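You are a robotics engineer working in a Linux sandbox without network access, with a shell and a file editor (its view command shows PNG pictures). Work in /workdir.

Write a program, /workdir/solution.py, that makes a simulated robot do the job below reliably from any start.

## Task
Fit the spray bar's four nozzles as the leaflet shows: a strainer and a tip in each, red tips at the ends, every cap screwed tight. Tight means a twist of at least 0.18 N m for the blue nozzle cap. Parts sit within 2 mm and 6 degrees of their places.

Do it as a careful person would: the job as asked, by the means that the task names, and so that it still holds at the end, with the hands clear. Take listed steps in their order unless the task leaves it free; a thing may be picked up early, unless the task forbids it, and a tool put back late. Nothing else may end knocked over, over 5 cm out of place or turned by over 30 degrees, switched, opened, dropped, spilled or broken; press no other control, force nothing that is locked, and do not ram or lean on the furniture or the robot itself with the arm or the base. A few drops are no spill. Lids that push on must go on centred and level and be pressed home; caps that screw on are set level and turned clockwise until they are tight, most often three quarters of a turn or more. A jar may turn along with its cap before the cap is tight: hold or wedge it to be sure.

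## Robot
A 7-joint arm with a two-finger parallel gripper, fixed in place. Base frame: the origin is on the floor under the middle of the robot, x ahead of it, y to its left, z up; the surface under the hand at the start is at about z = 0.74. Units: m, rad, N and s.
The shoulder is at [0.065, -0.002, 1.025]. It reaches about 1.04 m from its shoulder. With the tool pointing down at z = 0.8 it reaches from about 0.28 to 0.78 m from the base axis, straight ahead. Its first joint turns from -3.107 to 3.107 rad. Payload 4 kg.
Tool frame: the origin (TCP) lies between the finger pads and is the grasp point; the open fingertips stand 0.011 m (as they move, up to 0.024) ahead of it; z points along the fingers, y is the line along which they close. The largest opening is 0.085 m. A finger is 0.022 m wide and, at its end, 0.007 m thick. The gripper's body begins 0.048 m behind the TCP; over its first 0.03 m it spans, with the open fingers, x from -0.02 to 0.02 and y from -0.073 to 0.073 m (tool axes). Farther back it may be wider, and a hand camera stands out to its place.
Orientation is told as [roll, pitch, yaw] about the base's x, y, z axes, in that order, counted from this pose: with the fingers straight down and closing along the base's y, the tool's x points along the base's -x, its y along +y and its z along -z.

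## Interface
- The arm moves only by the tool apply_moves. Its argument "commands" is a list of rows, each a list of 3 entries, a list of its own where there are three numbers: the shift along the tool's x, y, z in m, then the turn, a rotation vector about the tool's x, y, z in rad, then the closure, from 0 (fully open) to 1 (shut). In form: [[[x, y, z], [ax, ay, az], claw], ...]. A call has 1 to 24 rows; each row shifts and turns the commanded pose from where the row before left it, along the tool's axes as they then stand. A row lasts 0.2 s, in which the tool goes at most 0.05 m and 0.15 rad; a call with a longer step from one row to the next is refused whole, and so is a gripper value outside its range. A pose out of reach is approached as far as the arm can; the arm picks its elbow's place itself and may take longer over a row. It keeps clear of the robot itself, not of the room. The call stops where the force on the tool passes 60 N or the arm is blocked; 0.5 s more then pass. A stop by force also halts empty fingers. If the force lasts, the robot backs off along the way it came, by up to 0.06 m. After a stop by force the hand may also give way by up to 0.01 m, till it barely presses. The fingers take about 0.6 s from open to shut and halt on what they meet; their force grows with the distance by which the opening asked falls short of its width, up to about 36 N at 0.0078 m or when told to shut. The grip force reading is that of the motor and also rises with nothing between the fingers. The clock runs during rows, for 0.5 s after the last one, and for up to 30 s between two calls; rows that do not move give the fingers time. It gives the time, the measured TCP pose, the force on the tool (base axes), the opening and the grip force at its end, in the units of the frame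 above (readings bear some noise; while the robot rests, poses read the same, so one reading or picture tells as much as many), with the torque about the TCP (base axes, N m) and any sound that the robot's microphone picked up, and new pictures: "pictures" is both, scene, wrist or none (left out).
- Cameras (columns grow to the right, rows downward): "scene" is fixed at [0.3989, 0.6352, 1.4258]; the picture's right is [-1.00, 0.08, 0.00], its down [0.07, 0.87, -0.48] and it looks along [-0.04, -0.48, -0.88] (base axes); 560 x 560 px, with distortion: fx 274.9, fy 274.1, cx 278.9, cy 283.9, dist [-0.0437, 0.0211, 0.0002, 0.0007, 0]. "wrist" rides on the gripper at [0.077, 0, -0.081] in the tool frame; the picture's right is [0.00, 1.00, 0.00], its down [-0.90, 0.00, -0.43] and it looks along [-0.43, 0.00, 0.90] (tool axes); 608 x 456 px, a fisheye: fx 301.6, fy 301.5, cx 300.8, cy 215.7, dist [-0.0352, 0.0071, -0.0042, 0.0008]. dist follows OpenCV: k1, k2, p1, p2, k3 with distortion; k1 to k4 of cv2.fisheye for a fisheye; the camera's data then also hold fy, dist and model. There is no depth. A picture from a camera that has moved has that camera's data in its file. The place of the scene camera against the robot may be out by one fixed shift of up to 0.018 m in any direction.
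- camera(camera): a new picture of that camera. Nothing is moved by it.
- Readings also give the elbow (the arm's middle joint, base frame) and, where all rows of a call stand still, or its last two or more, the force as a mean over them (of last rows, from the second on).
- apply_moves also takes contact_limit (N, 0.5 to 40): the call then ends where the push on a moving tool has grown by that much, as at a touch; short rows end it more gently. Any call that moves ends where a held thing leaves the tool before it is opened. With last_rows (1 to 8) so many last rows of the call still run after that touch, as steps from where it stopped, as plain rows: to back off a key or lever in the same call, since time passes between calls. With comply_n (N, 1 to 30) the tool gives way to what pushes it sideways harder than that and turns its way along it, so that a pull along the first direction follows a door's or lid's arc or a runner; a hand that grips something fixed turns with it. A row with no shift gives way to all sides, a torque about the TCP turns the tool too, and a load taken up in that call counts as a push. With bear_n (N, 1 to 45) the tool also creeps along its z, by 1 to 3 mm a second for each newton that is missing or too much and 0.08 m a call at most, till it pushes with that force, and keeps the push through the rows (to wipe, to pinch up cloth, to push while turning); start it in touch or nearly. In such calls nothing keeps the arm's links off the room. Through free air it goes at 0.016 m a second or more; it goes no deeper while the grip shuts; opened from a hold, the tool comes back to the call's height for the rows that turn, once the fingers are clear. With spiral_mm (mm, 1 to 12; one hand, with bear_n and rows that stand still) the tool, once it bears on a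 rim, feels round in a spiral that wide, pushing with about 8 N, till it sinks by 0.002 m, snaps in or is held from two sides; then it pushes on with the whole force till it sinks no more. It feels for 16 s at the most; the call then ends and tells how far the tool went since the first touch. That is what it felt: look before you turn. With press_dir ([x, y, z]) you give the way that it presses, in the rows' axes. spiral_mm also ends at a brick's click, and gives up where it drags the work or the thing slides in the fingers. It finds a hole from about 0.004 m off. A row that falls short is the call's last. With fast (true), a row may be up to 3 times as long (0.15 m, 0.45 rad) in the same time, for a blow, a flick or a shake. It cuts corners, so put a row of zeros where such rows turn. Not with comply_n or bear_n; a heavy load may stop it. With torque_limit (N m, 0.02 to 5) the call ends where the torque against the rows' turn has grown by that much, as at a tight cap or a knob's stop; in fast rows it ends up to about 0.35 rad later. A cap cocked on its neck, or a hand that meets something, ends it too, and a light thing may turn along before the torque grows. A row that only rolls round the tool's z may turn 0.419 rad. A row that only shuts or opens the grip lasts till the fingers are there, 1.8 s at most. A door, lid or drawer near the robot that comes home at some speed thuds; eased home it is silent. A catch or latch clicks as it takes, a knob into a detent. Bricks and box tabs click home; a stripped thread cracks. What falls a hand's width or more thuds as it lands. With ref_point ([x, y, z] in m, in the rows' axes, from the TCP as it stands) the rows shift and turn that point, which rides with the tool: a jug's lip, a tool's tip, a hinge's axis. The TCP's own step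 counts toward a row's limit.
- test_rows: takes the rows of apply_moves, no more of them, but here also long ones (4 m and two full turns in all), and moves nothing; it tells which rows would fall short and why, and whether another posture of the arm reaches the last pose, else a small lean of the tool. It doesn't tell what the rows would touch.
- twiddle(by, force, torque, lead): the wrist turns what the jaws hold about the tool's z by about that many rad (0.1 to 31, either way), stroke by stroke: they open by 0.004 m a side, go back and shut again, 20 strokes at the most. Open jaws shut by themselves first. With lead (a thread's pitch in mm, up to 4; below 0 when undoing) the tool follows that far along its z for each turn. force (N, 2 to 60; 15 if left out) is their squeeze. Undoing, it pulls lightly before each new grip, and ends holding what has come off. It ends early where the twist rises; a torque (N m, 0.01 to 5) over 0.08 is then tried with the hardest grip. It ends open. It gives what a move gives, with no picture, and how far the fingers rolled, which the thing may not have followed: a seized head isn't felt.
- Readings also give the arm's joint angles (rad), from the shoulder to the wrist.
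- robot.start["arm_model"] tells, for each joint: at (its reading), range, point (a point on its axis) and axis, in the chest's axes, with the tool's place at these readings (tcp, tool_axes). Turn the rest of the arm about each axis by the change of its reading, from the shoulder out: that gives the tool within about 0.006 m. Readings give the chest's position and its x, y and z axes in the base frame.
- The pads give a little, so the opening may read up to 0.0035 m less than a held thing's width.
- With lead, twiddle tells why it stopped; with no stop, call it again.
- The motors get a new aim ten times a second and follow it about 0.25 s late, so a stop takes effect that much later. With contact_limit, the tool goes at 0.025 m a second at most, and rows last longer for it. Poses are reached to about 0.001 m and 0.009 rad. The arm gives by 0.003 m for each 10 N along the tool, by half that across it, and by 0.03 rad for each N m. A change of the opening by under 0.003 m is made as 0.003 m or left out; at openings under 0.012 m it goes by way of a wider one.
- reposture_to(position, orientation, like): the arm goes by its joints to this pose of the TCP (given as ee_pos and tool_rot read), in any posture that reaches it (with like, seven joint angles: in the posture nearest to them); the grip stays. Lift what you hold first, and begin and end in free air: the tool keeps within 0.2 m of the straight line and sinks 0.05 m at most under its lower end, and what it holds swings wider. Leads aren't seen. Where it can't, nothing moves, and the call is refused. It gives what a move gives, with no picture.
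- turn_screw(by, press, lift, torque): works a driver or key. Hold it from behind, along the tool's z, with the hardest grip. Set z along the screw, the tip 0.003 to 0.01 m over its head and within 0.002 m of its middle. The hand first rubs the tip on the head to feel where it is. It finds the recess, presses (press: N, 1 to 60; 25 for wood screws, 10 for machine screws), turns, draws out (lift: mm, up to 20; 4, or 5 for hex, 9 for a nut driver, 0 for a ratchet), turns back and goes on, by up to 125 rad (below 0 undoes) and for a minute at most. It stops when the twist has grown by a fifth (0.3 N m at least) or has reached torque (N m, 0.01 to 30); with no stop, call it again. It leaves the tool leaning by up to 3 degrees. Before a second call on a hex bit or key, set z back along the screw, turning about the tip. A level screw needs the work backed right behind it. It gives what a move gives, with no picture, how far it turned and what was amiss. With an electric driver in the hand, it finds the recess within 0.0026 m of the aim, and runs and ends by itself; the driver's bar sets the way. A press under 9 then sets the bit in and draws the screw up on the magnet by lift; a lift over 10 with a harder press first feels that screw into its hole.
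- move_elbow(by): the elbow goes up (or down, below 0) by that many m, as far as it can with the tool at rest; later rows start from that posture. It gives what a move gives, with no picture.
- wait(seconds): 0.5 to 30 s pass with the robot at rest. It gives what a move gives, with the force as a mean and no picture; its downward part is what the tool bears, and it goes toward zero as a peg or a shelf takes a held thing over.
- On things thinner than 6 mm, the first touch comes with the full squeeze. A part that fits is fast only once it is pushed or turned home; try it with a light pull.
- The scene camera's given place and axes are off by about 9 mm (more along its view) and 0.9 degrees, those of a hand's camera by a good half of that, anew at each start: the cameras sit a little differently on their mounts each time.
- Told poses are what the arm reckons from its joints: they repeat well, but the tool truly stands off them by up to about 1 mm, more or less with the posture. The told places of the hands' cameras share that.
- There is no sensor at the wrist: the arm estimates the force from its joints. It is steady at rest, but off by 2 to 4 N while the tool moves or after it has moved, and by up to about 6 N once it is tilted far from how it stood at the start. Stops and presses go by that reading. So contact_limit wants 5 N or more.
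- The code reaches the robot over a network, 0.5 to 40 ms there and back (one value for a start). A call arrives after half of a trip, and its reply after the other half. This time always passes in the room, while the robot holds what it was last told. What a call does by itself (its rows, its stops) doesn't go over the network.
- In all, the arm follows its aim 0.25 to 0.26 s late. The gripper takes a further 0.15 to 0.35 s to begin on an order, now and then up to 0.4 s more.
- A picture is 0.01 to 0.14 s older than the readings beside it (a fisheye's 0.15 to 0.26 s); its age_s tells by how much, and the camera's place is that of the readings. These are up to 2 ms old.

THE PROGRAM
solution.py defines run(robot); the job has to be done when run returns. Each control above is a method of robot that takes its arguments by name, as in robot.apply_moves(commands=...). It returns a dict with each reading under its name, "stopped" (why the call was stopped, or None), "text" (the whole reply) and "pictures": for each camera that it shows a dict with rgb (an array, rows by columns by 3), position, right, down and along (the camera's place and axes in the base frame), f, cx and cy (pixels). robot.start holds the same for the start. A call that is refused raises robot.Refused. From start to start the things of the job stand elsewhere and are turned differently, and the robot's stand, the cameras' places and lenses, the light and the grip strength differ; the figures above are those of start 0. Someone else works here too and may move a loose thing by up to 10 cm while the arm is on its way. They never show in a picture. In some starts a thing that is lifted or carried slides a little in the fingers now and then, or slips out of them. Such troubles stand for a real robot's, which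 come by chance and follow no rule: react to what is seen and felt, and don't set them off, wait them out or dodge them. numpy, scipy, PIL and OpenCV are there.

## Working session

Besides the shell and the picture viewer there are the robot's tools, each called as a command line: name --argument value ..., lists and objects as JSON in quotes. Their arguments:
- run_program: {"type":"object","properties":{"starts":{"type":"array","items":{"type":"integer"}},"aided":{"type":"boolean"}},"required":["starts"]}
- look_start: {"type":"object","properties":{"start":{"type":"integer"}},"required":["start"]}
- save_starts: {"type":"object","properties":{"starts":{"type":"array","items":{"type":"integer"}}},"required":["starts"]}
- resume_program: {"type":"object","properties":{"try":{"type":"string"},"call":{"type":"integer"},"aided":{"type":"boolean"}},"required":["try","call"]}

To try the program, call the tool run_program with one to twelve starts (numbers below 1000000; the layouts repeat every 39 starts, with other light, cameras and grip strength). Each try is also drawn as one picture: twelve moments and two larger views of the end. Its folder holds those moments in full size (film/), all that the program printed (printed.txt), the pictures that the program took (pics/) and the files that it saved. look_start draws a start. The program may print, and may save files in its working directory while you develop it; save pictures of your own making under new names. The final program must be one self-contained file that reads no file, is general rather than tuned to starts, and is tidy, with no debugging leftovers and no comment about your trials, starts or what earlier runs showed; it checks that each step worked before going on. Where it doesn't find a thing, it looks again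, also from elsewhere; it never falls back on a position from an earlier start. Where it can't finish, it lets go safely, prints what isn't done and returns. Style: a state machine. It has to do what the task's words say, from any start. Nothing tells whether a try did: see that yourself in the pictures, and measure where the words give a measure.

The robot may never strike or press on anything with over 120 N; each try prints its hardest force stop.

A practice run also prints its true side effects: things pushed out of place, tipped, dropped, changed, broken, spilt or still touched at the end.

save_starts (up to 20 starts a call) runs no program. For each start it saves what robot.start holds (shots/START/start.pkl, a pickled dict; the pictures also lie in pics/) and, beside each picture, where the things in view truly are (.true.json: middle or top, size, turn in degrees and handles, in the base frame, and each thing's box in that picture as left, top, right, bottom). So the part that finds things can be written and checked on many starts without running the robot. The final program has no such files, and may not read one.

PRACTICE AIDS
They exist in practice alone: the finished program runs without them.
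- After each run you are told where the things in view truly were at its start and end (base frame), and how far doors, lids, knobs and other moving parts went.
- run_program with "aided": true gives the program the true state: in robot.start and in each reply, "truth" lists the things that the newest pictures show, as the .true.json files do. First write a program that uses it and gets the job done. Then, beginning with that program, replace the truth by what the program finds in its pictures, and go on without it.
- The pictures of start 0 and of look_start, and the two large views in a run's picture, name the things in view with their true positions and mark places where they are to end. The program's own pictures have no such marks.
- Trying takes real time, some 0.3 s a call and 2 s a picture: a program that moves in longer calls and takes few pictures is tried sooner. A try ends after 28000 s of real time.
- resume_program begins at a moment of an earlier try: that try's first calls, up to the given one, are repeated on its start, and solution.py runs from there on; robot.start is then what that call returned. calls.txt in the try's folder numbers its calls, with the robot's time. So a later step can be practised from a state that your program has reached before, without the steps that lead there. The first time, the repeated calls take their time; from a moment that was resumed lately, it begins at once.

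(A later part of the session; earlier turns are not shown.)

run_program --starts '[1,2,3,4,9,13,14,17,24,31,36,38]' --aided true

```text
start 1: the program ran to its end; ended at 653 s after 445 calls; force stops 0; side effects: none; picture: runs/013_start1/film.png
truly, at the start (base frame, m): grey spray bar middle [0.56, 0.261, 0.786], turned -45.0 degrees; nozzle strainer middle [0.289, 0.486, 0.761], turned 13.0 degrees; red spray tip middle [0.402, 0.284, 0.757], turned 42.0 degrees; nozzle strainer middle [0.336, 0.52, 0.761], turned 1.0 degrees; yellow spray tip middle [0.434, 0.098, 0.757], turned -114.0 degrees; nozzle strainer middle [0.37, 0.386, 0.761], turned 18.0 degrees; yellow spray tip middle [0.508, 0.024, 0.757], turned 174.0 degrees; nozzle strainer middle [0.409, 0.424, 0.761], turned -124.0 degrees; red spray tip middle [0.392, 0.127, 0.751], turned 9.0 degrees; blue nozzle cap middle [0.679, 0.055, 0.755], turned 90.0 degrees; blue nozzle cap middle [0.722, -0.008, 0.755], turned -45.0 degrees; blue nozzle cap middle [0.742, 0.1, 0.755], turned -132.0 degrees; blue nozzle cap middle [0.791, 0.053, 0.755], turned 78.0 degrees; spray bar kit board middle [0.52, 0.223, 0.749], turned -45.0 degrees; spray bar leaflet middle [0.673, 0.502, 0.873], turned -35.0 degrees
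truly, at the end (base frame, m): grey spray bar middle [0.56, 0.261, 0.786], turned -45.0 degrees; red spray tip middle [0.655, 0.167, 0.835], turned -33.0 degrees; yellow spray tip middle [0.527, 0.294, 0.835], turned -102.0 degrees; nozzle strainer middle [0.654, 0.167, 0.814], turned -15.0 degrees; yellow spray tip middle [0.591, 0.23, 0.835], turned -165.0 degrees; nozzle strainer middle [0.591, 0.23, 0.814], turned 124.0 degrees; red spray tip middle [0.464, 0.358, 0.835], turned 31.0 degrees; blue nozzle cap middle [0.463, 0.357, 0.827], turned -107.0 degrees; blue nozzle cap middle [0.722, -0.008, 0.755], turned -45.0 degrees; blue nozzle cap middle [0.742, 0.1, 0.755], turned -132.0 degrees; blue nozzle cap middle [0.791, 0.053, 0.755], turned 78.0 degrees; spray bar kit board middle [0.52, 0.223, 0.749], turned -45.0 degrees; spray bar leaflet middle [0.673, 0.502, 0.873], turned -35.0 degrees
0.36136720852904297
== 476s c305 v66 cap0 tighten
   twiddle ['clock: 544.7', 'ee_pos: [0.4638, 0.3571, 0.8462]', 'tool_rot: [0.0, -0.012, 0.477]', 'wrist_force: [-0.5, 1.7, 1.6]', 'mean force: [-0.47, 1.65, 1.59]', 'torque: [-0.25, -0.16, -0.15]', 'width: 0.0456', 'grasp_force: 0.1', 'joint angles: [1.098, 0.798, 0.663, 1.484, -0.536, 1.035, -2.974]', 'fingers rolled: 15.882', 'strokes: 6']
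   tight cap foot [463.13 356.94 817.36] tilt 0.0 az 104 sc 0.70 [true-est [-0.13  0.06  0.24] T0] [-0.04  0.17 -8.62]
Setback: the cap is not yet tight
== 547s c311 v67 cap0 recover
== 549s c313 v67 cap0 tighten
   elbow [1.333, 1.401, 2.046, 1.484, -1.433, 2.049, -3.063]
Setback: the arm does not reach where it was sent
== 559s c324 v67 cap0 recover
== 561s c326 v67 cap0 tighten
   elbow [1.346, 1.401, 2.049, 1.51, -1.421, 2.047, -3.065]
Setback: the arm does not reach where it was sent
== 568s c336 v67 cap0 recover
== 570s c338 v67 cap0 tighten
   elbow [1.354, 1.4, 2.053, 1.536, -1.403, 2.047, -3.06]
Setback: the arm does not reach where it was sent
== 578s c348 v67 cap0 recover
== 580s c350 v67 cap0 tighten
   elbow [1.36, 1.398, 2.054, 1.566, -1.393, 2.044, -3.058]
Setback: the arm does not reach where it was sent
== 587s c360 v67 cap0 recover
== 589s c362 v67 cap0 tighten
   elbow [1.358, 1.401, 2.066, 1.599, -1.393, 2.051, -3.058]
Setback: the arm does not reach where it was sent
== 596s c372 v67 cap0 recover
== 598s c374 v67 cap0 tighten
   elbow [1.363, 1.396, 2.068, 1.635, -1.386, 2.042, -3.056]
Setback: the arm does not reach where it was sent
== 606s c384 v67 cap0 recover
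== 608s c386 v67 cap0 tighten
   elbow [1.358, 1.403, 2.079, 1.66, -1.384, 2.047, -3.061]
Setback: the arm does not reach where it was sent
== 615s c396 v67 cap0 recover
== 617s c398 v67 cap0 tighten
   elbow [1.356, 1.408, 2.093, 1.695, -1.386, 2.053, -3.061]
Setback: the arm does not reach where it was sent
== 624s c408 v67 cap0 recover
== 626s c410 v67 cap0 tighten
   elbow [1.354, 1.401, 2.093, 1.721, -1.377, 2.047, -3.061]
Setback: the arm does not reach where it was sent
== 634s c420 v67 cap0 recover
== 635s c422 v67 cap0 tighten
   elbow [1.356, 1.396, 2.098, 1.758, -1.374, 2.037, -3.063]
Setback: the arm does not reach where it was sent
== 643s c432 v67 cap0 recover
== 645s c434 v67 cap0 tighten
   elbow [1.347, 1.398, 2.105, 1.789, -1.375, 2.044, -3.063]
Setback: the arm does not reach where it was sent
Not done: cap on nozzle 1, cap on nozzle 2, cap on nozzle 3, cap on nozzle 4

start 2: the program ran to its end; ended at 767 s after 508 calls; force stops 0; side effects: none; picture: runs/013_start2/film.png
truly, at the start (base frame, m): grey spray bar middle [0.462, 0.36, 0.786], turned -44.0 degrees; nozzle strainer middle [0.194, 0.517, 0.761], turned -44.0 degrees; red spray tip middle [0.216, 0.282, 0.748], turned 138.0 degrees; nozzle strainer middle [0.131, 0.558, 0.755], turned -123.0 degrees; yellow spray tip middle [0.294, 0.201, 0.748], turned -37.0 degrees; nozzle strainer middle [0.284, 0.441, 0.761], turned -173.0 degrees; yellow spray tip middle [0.455, 0.164, 0.757], turned -5.0 degrees; nozzle strainer middle [0.278, 0.525, 0.761], turned -44.0 degrees; red spray tip middle [0.347, 0.257, 0.757], turned 26.0 degrees; blue nozzle cap middle [0.58, 0.14, 0.755], turned -44.0 degrees; blue nozzle cap middle [0.626, 0.063, 0.755], turned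 -27.0 degrees; blue nozzle cap middle [0.664, 0.236, 0.755], turned -135.0 degrees; blue nozzle cap middle [0.735, 0.212, 0.755], turned -152.0 degrees
truly, at the end (base frame, m): grey spray bar middle [0.462, 0.36, 0.786], turned -44.0 degrees; nozzle strainer middle [0.493, 0.33, 0.814], turned -86.0 degrees; red spray tip middle [0.557, 0.266, 0.835], turned 100.0 degrees; nozzle strainer middle [0.428, 0.393, 0.814], turned -153.0 degrees; yellow spray tip middle [0.493, 0.33, 0.835], turned -160.0 degrees; yellow spray tip middle [0.428, 0.392, 0.835], turned 24.0 degrees; nozzle strainer middle [0.557, 0.267, 0.814], turned -123.0 degrees; red spray tip middle [0.364, 0.455, 0.835], turned 33.0 degrees; blue nozzle cap middle [0.58, 0.14, 0.755], turned -44.0 degrees; blue nozzle cap middle [0.364, 0.455, 0.827], turned -164.0 degrees; blue nozzle cap middle [0.664, 0.236, 0.755], turned -135.0 degrees; blue nozzle cap middle [0.735, 0.212, 0.755], turned -152.0 degrees; spray bar kit board middle [0.422, 0.322, 0.749], turned -44.0 degrees; spray bar leaflet middle [0.593, 0.577, 0.873], turned -38.0 degrees
3.81] bare 0.32078668755634276
== 588s c363 v78 cap0 tighten
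   twiddle ['clock: 661.4', 'ee_pos: [0.3637, 0.4548, 0.8481]', 'tool_rot: [-0.014, -0.009, 0.714]', 'wrist_force: [0.5, -0.3, 1.5]', 'mean force: [0.49, -0.3, 1.45]', 'torque: [-0.05, 0.08, -0.17]', 'width: 0.0476', 'grasp_force: 0.2', 'joint angles: [1.33, 0.803, 0.62, 1.438, -0.485, 1.049, -3.046]', 'fingers rolled: 15.882', 'strokes: 6']
   tight cap foot [363.52 454.19 816.7 ] tilt 0.0 az 112 sc 0.80 [true-est [0.48 0.81 0.9 ] T0] [-0.06  0.12 -9.46]
Setback: the cap is not yet tight
== 664s c374 v79 cap0 recover
== 666s c376 v79 cap0 tighten
   elbow [1.588, 1.403, 2.046, 1.44, -1.447, 2.049, -3.065]
Setback: the arm does not reach where it was sent
== 676s c387 v79 cap0 recover
== 677s c389 v79 cap0 tighten
   elbow [1.604, 1.403, 2.049, 1.471, -1.431, 2.049, -3.054]
Setback: the arm does not reach where it was sent
== 685s c399 v79 cap0 recover
== 686s c401 v79 cap0 tighten
   elbow [1.613, 1.403, 2.051, 1.496, -1.417, 2.047, -3.06]
Setback: the arm does not reach where it was sent
== 694s c411 v79 cap0 recover
== 696s c413 v79 cap0 tighten
   elbow [1.609, 1.408, 2.066, 1.531, -1.421, 2.053, -3.058]
Setback: the arm does not reach where it was sent
== 703s c423 v79 cap0 recover
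== 705s c425 v79 cap0 tighten
   elbow [1.616, 1.407, 2.066, 1.564, -1.41, 2.047, -3.065]
Setback: the arm does not reach where it was sent
== 712s c435 v79 cap0 recover
== 714s c437 v79 cap0 tighten
   elbow [1.613, 1.41, 2.077, 1.595, -1.41, 2.054, -3.061]
Setback: the arm does not reach where it was sent
== 721s c447 v79 cap0 recover
== 723s c449 v79 cap0 tighten
   elbow [1.618, 1.407, 2.08, 1.635, -1.405, 2.044, -3.061]
Setback: the arm does not reach where it was sent
== 730s c459 v79 cap0 recover
== 732s c461 v79 cap0 tighten
   elbow [1.613, 1.412, 2.091, 1.672, -1.408, 2.051, -3.06]
Setback: the arm does not reach where it was sent
== 739s c471 v79 cap0 recover
== 741s c473 v79 cap0 tighten
   elbow [1.614, 1.408, 2.094, 1.7, -1.4, 2.044, -3.065]
Setback: the arm does not reach where it was sent
== 748s c483 v79 cap0 recover
== 750s c485 v79 cap0 tighten
   elbow [1.613, 1.403, 2.096, 1.73, -1.393, 2.037, -3.06]
Setback: the arm does not reach where it was sent
== 758s c495 v79 cap0 recover
== 759s c497 v79 cap0 tighten
   elbow [1.606, 1.405, 2.105, 1.763, -1.398, 2.046, -3.061]
Setback: the arm does not reach where it was sent
Not done: cap on nozzle 1, cap on nozzle 2, cap on nozzle 3, cap on nozzle 4

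start 3: the program ran to its end; ended at 693 s after 467 calls; force stops 0; side effects: none; picture: runs/013_start3/film.png
truly, at the start (base frame, m): grey spray bar middle [0.383, 0.367, 0.786], turned -45.0 degrees; nozzle strainer middle [0.119, 0.49, 0.761], turned -126.0 degrees; red spray tip middle [0.191, 0.346, 0.757], turned 134.0 degrees; nozzle strainer middle [0.114, 0.613, 0.755], turned 68.0 degrees; yellow spray tip middle [0.283, 0.26, 0.757], turned 35.0 degrees; nozzle strainer middle [0.211, 0.417, 0.761], turned 173.0 degrees; yellow spray tip middle [0.377, 0.178, 0.757], turned -172.0 degrees; nozzle strainer middle [0.201, 0.534, 0.761], turned -45.0 degrees; red spray tip middle [0.194, 0.294, 0.757], turned -166.0 degrees; blue nozzle cap middle [0.46, 0.174, 0.755], turned 92.0 degrees; blue nozzle cap middle [0.564, 0.083, 0.755], turned 18.0 degrees; blue nozzle cap middle [0.575, 0.2, 0.755], turned 80.0 degrees; blue nozzle cap middle [0.651, 0.181, 0.755], turned -128.0 degrees; spray bar kit board middle [0.343, 0.329, 0.749], turned -45.0 degrees; spray bar leaflet middle [0.558, 0.571, 0.873], turned -48.0 degrees
truly, at the end (base frame, m): grey spray bar middle [0.383, 0.367, 0.786], turned -45.0 degrees; nozzle strainer middle [0.35, 0.4, 0.814], turned -180.0 degrees; red spray tip middle [0.286, 0.464, 0.835], turned 147.0 degrees; yellow spray tip middle [0.35, 0.4, 0.835], turned 38.0 degrees; yellow spray tip middle [0.413, 0.336, 0.835], turned -163.0 degrees; nozzle strainer middle [0.413, 0.336, 0.814], turned -109.0 degrees; red spray tip middle [0.478, 0.272, 0.835], turned 164.0 degrees; blue nozzle cap middle [0.46, 0.174, 0.755], turned 92.0 degrees; blue nozzle cap middle [0.564, 0.083, 0.755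], turned 18.0 degrees; blue nozzle cap middle [0.286, 0.463, 0.827], turned -62.0 degrees; blue nozzle cap middle [0.651, 0.181, 0.755], turned -128.0 degrees; spray bar kit board middle [0.343, 0.329, 0.749], turned -45.0 degrees; spray bar leaflet middle [0.558, 0.571, 0.873], turned -48.0 degrees
3.81] bare 0.316101646097236
== 515s c326 v73 cap0 tighten
   twiddle ['clock: 584.2', 'ee_pos: [0.2856, 0.4628, 0.8474]', 'tool_rot: [0.003, -0.001, 0.843]', 'wrist_force: [-0.6, 0.6, -1.8]', 'mean force: [-0.65, 0.56, -1.8]', 'torque: [0.0, 0.05, 0.04]', 'width: 0.0472', 'grasp_force: 0.0', 'joint angles: [1.482, 0.745, 0.62, 1.566, -0.494, 0.991, -3.011]', 'fingers rolled: 15.882', 'strokes: 6']
   tight cap foot [286.12 463.15 817.41] tilt 0.0 az 93 sc 0.75 [true-est [-0.12 -0.15  0.19] T0] [-0.08  0.12 -8.97]
Setback: the cap is not yet tight
== 587s c333 v74 cap0 recover
== 589s c335 v74 cap0 tighten
   elbow [1.772, 1.401, 2.058, 1.56, -1.389, 2.049, -3.056]
Setback: the arm does not reach where it was sent
== 599s c346 v74 cap0 recover
== 601s c348 v74 cap0 tighten
   elbow [1.773, 1.398, 2.059, 1.592, -1.377, 2.04, -3.06]
Setback: the arm does not reach where it was sent
== 608s c358 v74 cap0 recover
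== 610s c360 v74 cap0 tighten
   elbow [1.772, 1.401, 2.072, 1.632, -1.382, 2.046, -3.058]
Setback: the arm does not reach where it was sent
== 618s c370 v74 cap0 recover
== 619s c372 v74 cap0 tighten
   elbow [1.763, 1.405, 2.082, 1.663, -1.382, 2.053, -3.058]
Setback: the arm does not reach where it was sent
== 627s c382 v74 cap0 recover
== 629s c384 v74 cap0 tighten
   elbow [1.768, 1.4, 2.089, 1.702, -1.375, 2.042, -3.06]
Setback: the arm does not reach where it was sent
== 636s c394 v74 cap0 recover
== 638s c396 v74 cap0 tighten
   elbow [1.761, 1.405, 2.1, 1.726, -1.372, 2.051, -3.06]
Setback: the arm does not reach where it was sent
== 646s c406 v74 cap0 recover
== 648s c408 v74 cap0 tighten
   elbow [1.759, 1.398, 2.098, 1.758, -1.368, 2.044, -3.061]
Setback: the arm does not reach where it was sent
== 655s c418 v74 cap0 recover
== 657s c420 v74 cap0 tighten
   elbow [1.752, 1.403, 2.11, 1.787, -1.367, 2.051, -3.06]
Setback: the arm does not reach where it was sent
== 664s c430 v74 cap0 recover
== 666s c432 v74 cap0 tighten
   elbow [1.751, 1.396, 2.112, 1.819, -1.361, 2.046, -3.06]
Setback: the arm does not reach where it was sent
== 674s c442 v74 cap0 recover
== 676s c444 v74 cap0 tighten
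   elbow [1.745, 1.391, 2.114, 1.855, -1.358, 2.039, -3.058]
Setback: the arm does not reach where it was sent
== 683s c454 v74 cap0 recover
== 685s c456 v74 cap0 tighten
   elbow [1.738, 1.393, 2.124, 1.876, -1.353, 2.046, -3.063]
Setback: the arm does not reach where it was sent
Not done: cap on nozzle 1, cap on nozzle 2, cap on nozzle 3, cap on nozzle 4

start 4: the program ran to its end; ended at 711 s after 483 calls; force stops 0; side effects: none; picture: runs/013_start4/film.png
truly, at the start (base frame, m): grey spray bar middle [0.489, 0.331, 0.786], turned -45.0 degrees; nozzle strainer middle [0.213, 0.569, 0.755], turned 51.0 degrees; red spray tip middle [0.281, 0.329, 0.757], turned 20.0 degrees; yellow spray tip middle [0.368, 0.143, 0.751], turned 101.0 degrees; yellow spray tip middle [0.428, 0.176, 0.757], turned 53.0 degrees; nozzle strainer middle [0.329, 0.472, 0.761], turned -48.0 degrees; red spray tip middle [0.311, 0.228, 0.757], turned -92.0 degrees; blue nozzle cap middle [0.568, 0.104, 0.755], turned 133.0 degrees; blue nozzle cap middle [0.71, 0.043, 0.753], turned -26.0 degrees; blue nozzle cap middle [0.701, 0.239, 0.755], turned -79.0 degrees; blue nozzle cap middle [0.742, 0.177, 0.755], turned -10.0 degrees
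truly, at the end (base frame, m): grey spray bar middle [0.489, 0.331, 0.786], turned -45.0 degrees; nozzle strainer middle [0.583, 0.237, 0.814], turned -43.0 degrees; red spray tip middle [0.583, 0.237, 0.835], turned -3.0 degrees; yellow spray tip middle [0.52, 0.301, 0.835], turned 86.0 degrees; nozzle strainer middle [0.52, 0.301, 0.814], turned -75.0 degrees; yellow spray tip middle [0.456, 0.365, 0.835], turned 47.0 degrees; nozzle strainer middle [0.456, 0.364, 0.814], turned -146.0 degrees; red spray tip middle [0.392, 0.427, 0.835], turned -75.0 degrees; blue nozzle cap middle [0.392, 0.428, 0.827], turned -25.0 degrees; blue nozzle cap middle [0.71, 0.043, 0.753], turned -26.0 degrees; blue nozzle cap middle [0.701, 0.239, 0.755], turned -79.0 degrees; blue nozzle cap middle [0.742, 0.177, 0.755], turned -10.0 degrees; spray bar kit board middle [0.449, 0.294, 0.749], turned -45.0 degrees; spray bar leaflet middle [0.636, 0.531, 0.873], turned -45.0 degrees
8 ] bare 0.3733588492889982
== 532s c341 v74 cap0 tighten
   twiddle ['clock: 603.1', 'ee_pos: [0.3918, 0.4274, 0.8462]', 'tool_rot: [0.016, -0.002, 0.644]', 'wrist_force: [0.7, -0.8, 0.8]', 'mean force: [1.0, -0.72, 0.98]', 'torque: [0.15, 0.02, 0.07]', 'width: 0.0475', 'grasp_force: 0.0', 'joint angles: [1.258, 0.799, 0.642, 1.466, -0.538, 1.051, -2.99]', 'fingers rolled: 15.882', 'strokes: 6']
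   tight cap foot [392.28 428.04 816.18] tilt 0.0 az 123 sc 0.75 [true-est [-0.28 -0.04  1.42] T0] [-0.01  0.08 -9.71]
Setback: the cap is not yet tight
== 606s c349 v75 cap0 recover
== 608s c351 v75 cap0 tighten
   elbow [1.517, 1.395, 2.032, 1.47, -1.442, 2.049, -3.054]
Setback: the arm does not reach where it was sent
== 618s c362 v75 cap0 recover
== 619s c364 v75 cap0 tighten
   elbow [1.529, 1.395, 2.037, 1.489, -1.422, 2.053, -3.06]
Setback: the arm does not reach where it was sent
== 627s c374 v75 cap0 recover
== 628s c376 v75 cap0 tighten
   elbow [1.539, 1.393, 2.042, 1.517, -1.407, 2.051, -3.063]
Setback: the arm does not reach where it was sent
== 636s c386 v75 cap0 recover
== 638s c388 v75 cap0 tighten
   elbow [1.546, 1.391, 2.044, 1.562, -1.401, 2.04, -3.061]
Setback: the arm does not reach where it was sent
== 645s c398 v75 cap0 recover
== 647s c400 v75 cap0 tighten
   elbow [1.545, 1.398, 2.056, 1.592, -1.403, 2.047, -3.058]
Setback: the arm does not reach where it was sent
== 654s c410 v75 cap0 recover
== 656s c412 v75 cap0 tighten
   elbow [1.55, 1.398, 2.063, 1.627, -1.395, 2.039, -3.063]
Setback: the arm does not reach where it was sent
== 664s c422 v75 cap0 recover
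== 666s c424 v75 cap0 tighten
   elbow [1.545, 1.4, 2.075, 1.66, -1.398, 2.046, -3.063]
Setback: the arm does not reach where it was sent
== 673s c434 v75 cap0 recover
== 675s c436 v75 cap0 tighten
   elbow [1.543, 1.393, 2.075, 1.695, -1.393, 2.04, -3.065]
Setback: the arm does not reach where it was sent
== 682s c446 v75 cap0 recover
== 684s c448 v75 cap0 tighten
   elbow [1.538, 1.396, 2.087, 1.723, -1.389, 2.047, -3.058]
Setback: the arm does not reach where it was sent
== 692s c458 v75 cap0 recover
== 693s c460 v75 cap0 tighten
   elbow [1.536, 1.393, 2.087, 1.754, -1.389, 2.042, -3.063]
Setback: the arm does not reach where it was sent
== 701s c470 v75 cap0 recover
== 703s c472 v75 cap0 tighten
   elbow [1.527, 1.398, 2.1, 1.778, -1.389, 2.051, -3.06]
Setback: the arm does not reach where it was sent
Not done: cap on nozzle 1, cap on nozzle 2, cap on nozzle 3, cap on nozzle 4

start 9: the program ran to its end; ended at 1490 s after 840 calls; force stops 0; side effects: none; picture: runs/013_start9/film.png
truly, at the start (base frame, m): grey spray bar middle [0.501, 0.386, 0.786], turned -46.0 degrees; nozzle strainer middle [0.22, 0.57, 0.761], turned -99.0 degrees; red spray tip middle [0.277, 0.378, 0.757], turned 119.0 degrees; nozzle strainer middle [0.336, 0.666, 0.761], turned 63.0 degrees; yellow spray tip middle [0.373, 0.202, 0.75], turned 121.0 degrees; nozzle strainer middle [0.332, 0.464, 0.761], turned 135.0 degrees; yellow spray tip middle [0.499, 0.216, 0.757], turned 171.0 degrees; nozzle strainer middle [0.323, 0.557, 0.761], turned -46.0 degrees; red spray tip middle [0.355, 0.312, 0.757], turned 144.0 degrees; blue nozzle cap middle [0.612, 0.163, 0.755], turned -46.0 degrees; blue nozzle cap middle [0.679, 0.061, 0.753], turned -159.0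 degrees; blue nozzle cap middle [0.674, 0.234, 0.755], turned 75.0 degrees; blue nozzle cap middle [0.709, 0.164, 0.755], turned -46.0 degrees; spray bar kit board middle [0.46, 0.349, 0.749], turned -46.0 degrees
truly, at the end (base frame, m): grey spray bar middle [0.501, 0.386, 0.786], turned -46.0 degrees; nozzle strainer middle [0.532, 0.355, 0.814], turned -106.0 degrees; red spray tip middle [0.277, 0.378, 0.757], turned 119.0 degrees; nozzle strainer middle [0.406, 0.485, 0.814], turned 54.0 degrees; yellow spray tip middle [0.373, 0.202, 0.75], turned 121.0 degrees; nozzle strainer middle [0.468, 0.42, 0.814], turned 116.0 degrees; yellow spray tip middle [0.499, 0.216, 0.757], turned 171.0 degrees; nozzle strainer middle [0.335, 0.505, 0.754], turned 8.0 degrees; red spray tip middle [0.355, 0.312, 0.757], turned 144.0 degrees; blue nozzle cap middle [0.612, 0.163, 0.755], turned -46.0 degrees; blue nozzle cap middle [0.679, 0.061, 0.753], turned -159.0 degrees; blue nozzle cap middle [0.674, 0.234, 0.755], turned 75.0 degrees; blue nozzle cap middle [0.709, 0.164, 0.755], turned -46.0 degrees
v154 strainer3 recover
== 970s c559 v154 strainer3 search
== 970s c559 v154 strainer3 inspect
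== 978s c563 v155 strainer3 search
== 978s c563 v155 strainer3 inspect
   measured strainer foot [332.33 520.56 752.59] tilt 83.0 az -81 sc 0.74 [true-est [ 0.15 -0.38 -0.48] T83]
   grasp None
== 990s c569 v157 strainer3 search
== 990s c569 v157 strainer3 inspect
== 996s c573 v158 strainer3 search
== 996s c573 v158 strainer3 inspect
== 1003s c577 v159 strainer3 search
== 1008s c580 v160 strainer3 inspect
== 1015s c584 v161 strainer3 search
== 1042s c599 v166 strainer3 inspect
== 1051s c603 v167 strainer3 search
== 1051s c603 v167 strainer3 inspect
== 1061s c607 v168 strainer3 search
== 1072s c613 v170 strainer3 inspect
== 1080s c617 v171 strainer3 search
== 1089s c623 v173 strainer3 inspect
== 1096s c627 v174 strainer3 search
== 1128s c645 v180 strainer3 inspect
== 1137s c649 v181 strainer3 search
== 1181s c673 v189 strainer3 inspect
== 1188s c677 v190 strainer3 search
== 1192s c680 v191 strainer3 inspect
== 1199s c684 v192 strainer3 search
== 1199s c684 v192 strainer3 inspect
== 1206s c688 v193 strainer3 search
== 1246s c710 v200 strainer3 inspect
== 1254s c714 v201 strainer3 search
== 1254s c714 v201 strainer3 inspect
== 1262s c718 v202 strainer3 search
Setback: no strainer is to be seen that the hand can take
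== 1320s c752 v213 strainer3 recover
== 1322s c754 v213 strainer3 search
== 1322s c754 v213 strainer3 inspect
   measured strainer foot [332.31 520.62 753.08] tilt 83.0 az -81 sc 0.75 [true-est [ 0.2  -0.44 -0.97] T83]
   grasp None
== 1334s c760 v215 strainer3 search
== 1334s c760 v215 strainer3 inspect
== 1341s c764 v216 strainer3 search
== 1341s c764 v216 strainer3 inspect
== 1349s c768 v217 strainer3 search
== 1349s c768 v217 strainer3 inspect
== 1357s c772 v218 strainer3 search
== 1357s c772 v218 strainer3 inspect
== 1364s c776 v219 strainer3 search
== 1364s c776 v219 strainer3 inspect
== 1374s c780 v220 strainer3 search
== 1374s c780 v220 strainer3 inspect
== 1384s c784 v221 strainer3 search
== 1384s c784 v221 strainer3 inspect
== 1392s c788 v222 strainer3 search
== 1392s c788 v222 strainer3 inspect
== 1402s c792 v223 strainer3 search
== 1406s c795 v224 strainer3 inspect
== 1414s c799 v225 strainer3 search
Setback: no strainer is to be seen that the hand can take
Not done: strainer on nozzle 4, red tip on nozzle 1, yellow tip on nozzle 2, yellow tip on nozzle 3, red tip on nozzle 4, cap on nozzle 1, cap on nozzle 2, cap on nozzle 3, cap on nozzle 4

start 13: the program ran to its end; ended at 1304 s after 560 calls; force stops 0; side effects: none; picture: runs/013_start13/film.png
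truly, at the start (base frame, m): grey spray bar middle [0.5, 0.461, 0.786], turned -44.0 degrees; nozzle strainer middle [0.231, 0.616, 0.761], turned -44.0 degrees; red spray tip middle [0.339, 0.364, 0.757], turned -143.0 degrees; nozzle strainer middle [0.247, 0.68, 0.761], turned -51.0 degrees; yellow spray tip middle [0.346, 0.282, 0.748], turned 151.0 degrees; nozzle strainer middle [0.316, 0.521, 0.761], turned -168.0 degrees; yellow spray tip middle [0.453, 0.192, 0.748], turned -19.0 degrees; nozzle strainer middle [0.316, 0.625, 0.761], turned -44.0 degrees; red spray tip middle [0.394, 0.396, 0.759], turned -44.0 degrees; blue nozzle cap middle [0.579, 0.26, 0.755], turned 100.0 degrees; blue nozzle cap middle [0.63, 0.21, 0.755], turned -83.0 degrees; blue nozzle cap middle [0.678, 0.286, 0.755], turned -45.0 degrees; blue nozzle cap middle [0.748, 0.255, 0.755], turned -139.0 degrees; funnel middle [0.545, -0.417, 0.862], turned -45.0 degrees
truly, at the end (base frame, m): grey spray bar middle [0.5, 0.461, 0.786], turned -44.0 degrees; red spray tip middle [0.402, 0.556, 0.835], turned -134.0 degrees; yellow spray tip middle [0.467, 0.493, 0.835], turned 89.0 degrees; yellow spray tip middle [0.532, 0.43, 0.835], turned 63.0 degrees; red spray tip middle [0.596, 0.367, 0.835], turned -43.0 degrees; blue nozzle cap middle [0.402, 0.555, 0.826], turned 115.0 degrees; blue nozzle cap middle [0.532, 0.431, 0.826], turned -82.0 degrees; blue nozzle cap middle [0.596, 0.368, 0.826], turned -8.0 degrees; blue nozzle cap middle [0.467, 0.493, 0.826], turned -118.0 degrees; spray bar kit board middle [0.461, 0.423, 0.749], turned -44.0 degrees; spray bar leaflet middle [0.624, 0.691, 0.873], turned -50.0 degrees
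 az 79 sc 0.87 [true-est [ 0.41  1.54 -1.62] T0] [-0.27  0.03 -0.  ]
   gripped cap foot [-0.17 -0.28 28.78] tilt 179.9 az 90 sc 0.87 0.0316 30.0
   held v106 [0.03 0.13 0.01] 0.69 free [-1.43  0.13  2.24] [-1.19  0.18] 0.87 ('true', array([-0.  , -1.86,  0.62]), 0)
== 1155s c526 v106 cap3 insert
   held v107 [0.03 0.09 0.01] 0.63 free [-1.54  0.05  2.27] [-2.05  0.84] 0.83 ('true', array([ 0.85, -0.88,  1.32]), 0)
   slide [-0.1  -0.    0.01] 1.011558603216977 0.8229677490973839 0.8700721110472898
   target red tip foot [596.78 365.97 824.98] tilt 0.0 az 22 sc 0.93 [true-est [ 0.22  2.03 -1.48] T0] [ 0.08 -0.92 20.7 ]
   aimed [-0.32 -0.24  7.24]
   lowered [-0.75 -0.2  -3.66] None [0.2, 0.1, 2.7]
== 1172s c538 v107 cap3 check
   seated cap foot [596.81 366.56 823.48] tilt 0.0 az 158 sc 0.80 [true-est [-0.81  1.44 -0.88] T0] [-0.04 -0.62 -3.81] bare 0.36032888714188754
== 1174s c540 v108 cap3 tighten
   twiddle ['clock: 1243.3', 'ee_pos: [0.5971, 0.3665, 0.8487]', 'tool_rot: [0.014, 0.005, 0.724]', 'wrist_force: [1.3, 1.1, -0.6]', 'mean force: [0.8, 1.01, -0.72]', 'torque: [-0.21, 0.33, 0.02]', 'width: 0.0476', 'grasp_force: 0.2', 'joint angles: [0.777, 1.021, 0.504, 0.899, -0.452, 1.319, -2.789]', 'fingers rolled: 15.533', 'strokes: 6']
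   tight cap foot [596.85 367.17 816.66] tilt 0.0 az 118 sc 0.75 [true-est [-0.85  0.83  0.94] T0] [  0.01  -0.01 -10.63]
Setback: the cap is not yet tight
== 1246s c547 v109 cap3 recover
== 1248s c549 v109 cap3 tighten
   twiddle ['clock: 1287.3', 'ee_pos: [0.5968, 0.367, 0.845]', 'tool_rot: [0.005, 0.002, -2.95]', 'wrist_force: [0.1, -1.9, -1.5]', 'mean force: [0.05, -1.9, -1.48]', 'torque: [0.3, 0.11, -0.03]', 'width: 0.0468', 'grasp_force: 0.1', 'joint angles: [0.595, 0.991, -0.012, 0.904, 0.016, 1.244, -0.415]', 'fingers rolled: 3.194', 'strokes: 4', 'stopped: the twist at the wrist rose to the torque asked for']
   twiddle ['clock: 1300.0', 'ee_pos: [0.5965, 0.3669, 0.845]', 'tool_rot: [0.002, 0.0, -3.009]', 'wrist_force: [-0.4, 0.4, -1.1]', 'mean force: [-0.42, 0.38, -1.05]', 'torque: [-0.11, 0.0, -0.04]', 'width: 0.0459', 'grasp_force: 0.0', 'joint angles: [0.599, 0.991, -0.002, 0.906, 0.002, 1.244, -0.468]', 'fingers rolled: 0.017', 'strokes: 2', 'stopped: the twist at the wrist rose to the torque asked for']
   tight cap foot [596.83 367.   817.52] tilt 0.0 az -86 sc 0.71 [true-est [-0.83  1.   -0.92] T0] [-0.01 -0.18 -9.76]
== 1302s c559 v110 cap3 next_step
All four nozzles are fitted and their caps are tight.

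start 14: the program ran to its end; ended at 659 s after 444 calls; force stops 0; side effects: none; picture: runs/013_start14/film.png
truly, at the start (base frame, m): grey spray bar middle [0.56, 0.261, 0.786], turned -45.0 degrees; nozzle strainer middle [0.281, 0.469, 0.761], turned -42.0 degrees; red spray tip middle [0.388, 0.271, 0.757], turned -57.0 degrees; nozzle strainer middle [0.34, 0.496, 0.761], turned 11.0 degrees; yellow spray tip middle [0.413, 0.124, 0.757], turned -65.0 degrees; nozzle strainer middle [0.332, 0.382, 0.761], turned -45.0 degrees; yellow spray tip middle [0.534, 0.045, 0.757], turned -173.0 degrees; nozzle strainer middle [0.378, 0.428, 0.761], turned -45.0 degrees; red spray tip middle [0.349, 0.171, 0.751], turned -154.0 degrees; blue nozzle cap middle [0.634, 0.057, 0.755], turned 131.0 degrees; blue nozzle cap middle [0.771, -0.037, 0.753], turned 177.0 degrees; blue nozzle cap middle [0.725, 0.088, 0.755], turned -45.0 degrees; blue nozzle cap middle [0.808, 0.132, 0.755], turned 92.0 degrees; spray bar kit board middle [0.52, 0.223, 0.749], turned -45.0 degrees
truly, at the end (base frame, m): grey spray bar middle [0.56, 0.26, 0.786], turned -45.0 degrees; red spray tip middle [0.463, 0.357, 0.835], turned 10.0 degrees; yellow spray tip middle [0.526, 0.293, 0.835], turned -51.0 degrees; nozzle strainer middle [0.654, 0.166, 0.814], turned -75.0 degrees; yellow spray tip middle [0.59, 0.23, 0.835], turned -147.0 degrees; nozzle strainer middle [0.59, 0.229, 0.814], turned -23.0 degrees; red spray tip middle [0.654, 0.165, 0.835], turned -169.0 degrees; blue nozzle cap middle [0.463, 0.357, 0.827], turned -168.0 degrees; blue nozzle cap middle [0.808, 0.132, 0.755], turned 92.0 degrees; spray bar kit board middle [0.52,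 0.223, 0.749], turned -45.0 degrees; spray bar leaflet middle [0.678, 0.477, 0.873], turned -47.0 degrees
one [0.5, 0.8, 0.2]
== 487s c313 v69 cap0 check
   seated cap foot [463.82 355.66 822.36] tilt 0.0 az -51 sc 0.72 [true-est [-0.82  1.34  0.24] T0] [-0.29 -0.34 -3.81] bare 0.3150330044182151
== 489s c315 v70 cap0 tighten
   twiddle ['clock: 559.5', 'ee_pos: [0.4635, 0.3558, 0.8481]', 'tool_rot: [0.0, -0.012, 0.47]', 'wrist_force: [-0.5, -0.4, 0.5]', 'mean force: [-0.49, -0.43, 0.39]', 'torque: [-0.08, -0.11, 0.16]', 'width: 0.0461', 'grasp_force: 0.0', 'joint angles: [1.114, 0.801, 0.696, 1.487, -0.56, 1.047, -2.96]', 'fingers rolled: 15.882', 'strokes: 6']
   tight cap foot [464.17 355.93 816.26] tilt 0.0 az 93 sc 0.74 [true-est [-1.17  1.07  1.34] T0] [ 0.06 -0.07 -9.9 ]
Setback: the cap is not yet tight
== 562s c322 v71 cap0 recover
== 564s c324 v71 cap0 tighten
   elbow [1.332, 1.403, 2.046, 1.487, -1.433, 2.047, -3.058]
Setback: the arm does not reach where it was sent
== 574s c335 v71 cap0 recover
== 576s c337 v71 cap0 tighten
   elbow [1.346, 1.4, 2.051, 1.511, -1.417, 2.047, -3.058]
Setback: the arm does not reach where it was sent
== 583s c347 v71 cap0 recover
== 585s c349 v71 cap0 tighten
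   elbow [1.353, 1.401, 2.053, 1.538, -1.405, 2.046, -3.063]
Setback: the arm does not reach where it was sent
== 593s c359 v71 cap0 recover
== 594s c361 v71 cap0 tighten
   elbow [1.363, 1.398, 2.056, 1.569, -1.391, 2.039, -3.063]
Setback: the arm does not reach where it was sent
== 602s c371 v71 cap0 recover
== 604s c373 v71 cap0 tighten
   elbow [1.358, 1.405, 2.07, 1.599, -1.395, 2.049, -3.065]
Setback: the arm does not reach where it was sent
== 612s c383 v71 cap0 recover
== 613s c385 v71 cap0 tighten
   elbow [1.361, 1.401, 2.072, 1.632, -1.384, 2.042, -3.058]
Setback: the arm does not reach where it was sent
== 621s c395 v71 cap0 recover
== 623s c397 v71 cap0 tighten
   elbow [1.356, 1.403, 2.084, 1.662, -1.384, 2.051, -3.061]
Setback: the arm does not reach where it was sent
== 630s c407 v71 cap0 recover
== 632s c409 v71 cap0 tighten
   elbow [1.358, 1.401, 2.086, 1.698, -1.384, 2.04, -3.063]
Setback: the arm does not reach where it was sent
== 640s c419 v71 cap0 recover
== 641s c421 v71 cap0 tighten
   elbow [1.353, 1.401, 2.096, 1.728, -1.379, 2.046, -3.056]
Setback: the arm does not reach where it was sent
== 649s c431 v71 cap0 recover
== 651s c433 v71 cap0 tighten
   elbow [1.344, 1.403, 2.103, 1.758, -1.382, 2.053, -3.061]
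Setback: the arm does not reach where it was sent
Not done: cap on nozzle 1, cap on nozzle 2, cap on nozzle 3, cap on nozzle 4

start 17: the program ran to its end; ended at 756 s after 484 calls; force stops 0; side effects: none; picture: runs/013_start17/film.png
truly, at the start (base frame, m): grey spray bar middle [0.534, 0.366, 0.786], turned -45.0 degrees; nozzle strainer middle [0.242, 0.55, 0.761], turned -116.0 degrees; red spray tip middle [0.374, 0.279, 0.757], turned 12.0 degrees; nozzle strainer middle [0.248, 0.601, 0.748], turned -129.0 degrees; yellow spray tip middle [0.447, 0.184, 0.757], turned -134.0 degrees; nozzle strainer middle [0.362, 0.423, 0.761], turned 100.0 degrees; yellow spray tip middle [0.48, 0.152, 0.757], turned 14.0 degrees; nozzle strainer middle [0.374, 0.512, 0.761], turned -50.0 degrees; red spray tip middle [0.423, 0.229, 0.757], turned -161.0 degrees; blue nozzle cap middle [0.605, 0.167, 0.755], turned -36.0 degrees; blue nozzle cap middle [0.745, 0.073, 0.754], turned 45.0 degrees; blue nozzle cap middle [0.772, 0.201, 0.755], turned 18.0 degrees; blue nozzle cap middle [0.73, 0.123, 0.755], turned 45.0 degrees
truly, at the end (base frame, m): grey spray bar middle [0.534, 0.366, 0.786], turned -45.0 degrees; nozzle strainer middle [0.501, 0.4, 0.814], turned -138.0 degrees; red spray tip middle [0.438, 0.464, 0.835], turned 30.0 degrees; nozzle strainer middle [0.628, 0.271, 0.814], turned -106.0 degrees; yellow spray tip middle [0.502, 0.4, 0.835], turned -111.0 degrees; nozzle strainer middle [0.565, 0.335, 0.814], turned 85.0 degrees; yellow spray tip middle [0.565, 0.336, 0.835], turned 29.0 degrees; red spray tip middle [0.628, 0.272, 0.835], turned -168.0 degrees; blue nozzle cap middle [0.438, 0.463, 0.827], turned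 -179.0 degrees; blue nozzle cap middle [0.745, 0.073, 0.754], turned 45.0 degrees; blue nozzle cap middle [0.772, 0.201, 0.755], turned 18.0 degrees; blue nozzle cap middle [0.73, 0.124, 0.755], turned 45.0 degrees; spray bar kit board middle [0.494, 0.328, 0.749], turned -45.0 degrees; spray bar leaflet middle [0.655, 0.554, 0.873], turned -43.0 degrees
are 0.361663888572688
== 576s c344 v75 cap0 tighten
   twiddle ['clock: 644.5', 'ee_pos: [0.4384, 0.4631, 0.8469]', 'tool_rot: [0.007, -0.003, 0.81]', 'wrist_force: [-0.4, 0.2, -0.4]', 'mean force: [-0.49, 0.22, -0.46]', 'torque: [-0.11, -0.02, 0.2]', 'width: 0.0456', 'grasp_force: 0.0', 'joint angles: [1.136, 0.894, 0.534, 1.206, -0.457, 1.154, -2.918]', 'fingers rolled: 15.708', 'strokes: 6']
   tight cap foot [438.62 463.57 816.85] tilt 0.0 az -21 sc 0.77 [true-est [-0.62 -0.57  0.75] T0] [ 0.09 -0.02 -9.47]
Setback: the cap is not yet tight
== 647s c350 v76 cap0 recover
== 649s c352 v76 cap0 tighten
   elbow [1.414, 1.351, 1.932, 1.213, -1.487, 1.986, -3.061]
Setback: the arm does not reach where it was sent
== 660s c363 v76 cap0 recover
== 662s c365 v76 cap0 tighten
   elbow [1.417, 1.347, 1.925, 1.216, -1.48, 1.977, -3.061]
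Setback: the arm does not reach where it was sent
== 670s c375 v76 cap0 recover
== 672s c377 v76 cap0 tighten
   elbow [1.417, 1.353, 1.934, 1.222, -1.485, 1.983, -3.065]
Setback: the arm does not reach where it was sent
== 679s c387 v76 cap0 recover
== 681s c389 v76 cap0 tighten
   elbow [1.415, 1.351, 1.934, 1.22, -1.484, 1.984, -3.067]
Setback: the arm does not reach where it was sent
== 689s c399 v76 cap0 recover
== 691s c401 v76 cap0 tighten
   elbow [1.415, 1.351, 1.934, 1.22, -1.484, 1.984, -3.067]
Setback: the arm does not reach where it was sent
== 699s c411 v76 cap0 recover
== 700s c413 v76 cap0 tighten
   elbow [1.415, 1.351, 1.934, 1.22, -1.484, 1.984, -3.067]
Setback: the arm does not reach where it was sent
== 708s c423 v76 cap0 recover
== 710s c425 v76 cap0 tighten
   elbow [1.415, 1.351, 1.934, 1.22, -1.484, 1.984, -3.067]
Setback: the arm does not reach where it was sent
== 718s c435 v76 cap0 recover
== 719s c437 v76 cap0 tighten
   elbow [1.415, 1.351, 1.934, 1.22, -1.484, 1.984, -3.067]
Setback: the arm does not reach where it was sent
== 727s c447 v76 cap0 recover
== 729s c449 v76 cap0 tighten
   elbow [1.415, 1.351, 1.934, 1.22, -1.484, 1.984, -3.067]
Setback: the arm does not reach where it was sent
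== 736s c459 v76 cap0 recover
== 738s c461 v76 cap0 tighten
   elbow [1.415, 1.351, 1.934, 1.22, -1.484, 1.984, -3.067]
Setback: the arm does not reach where it was sent
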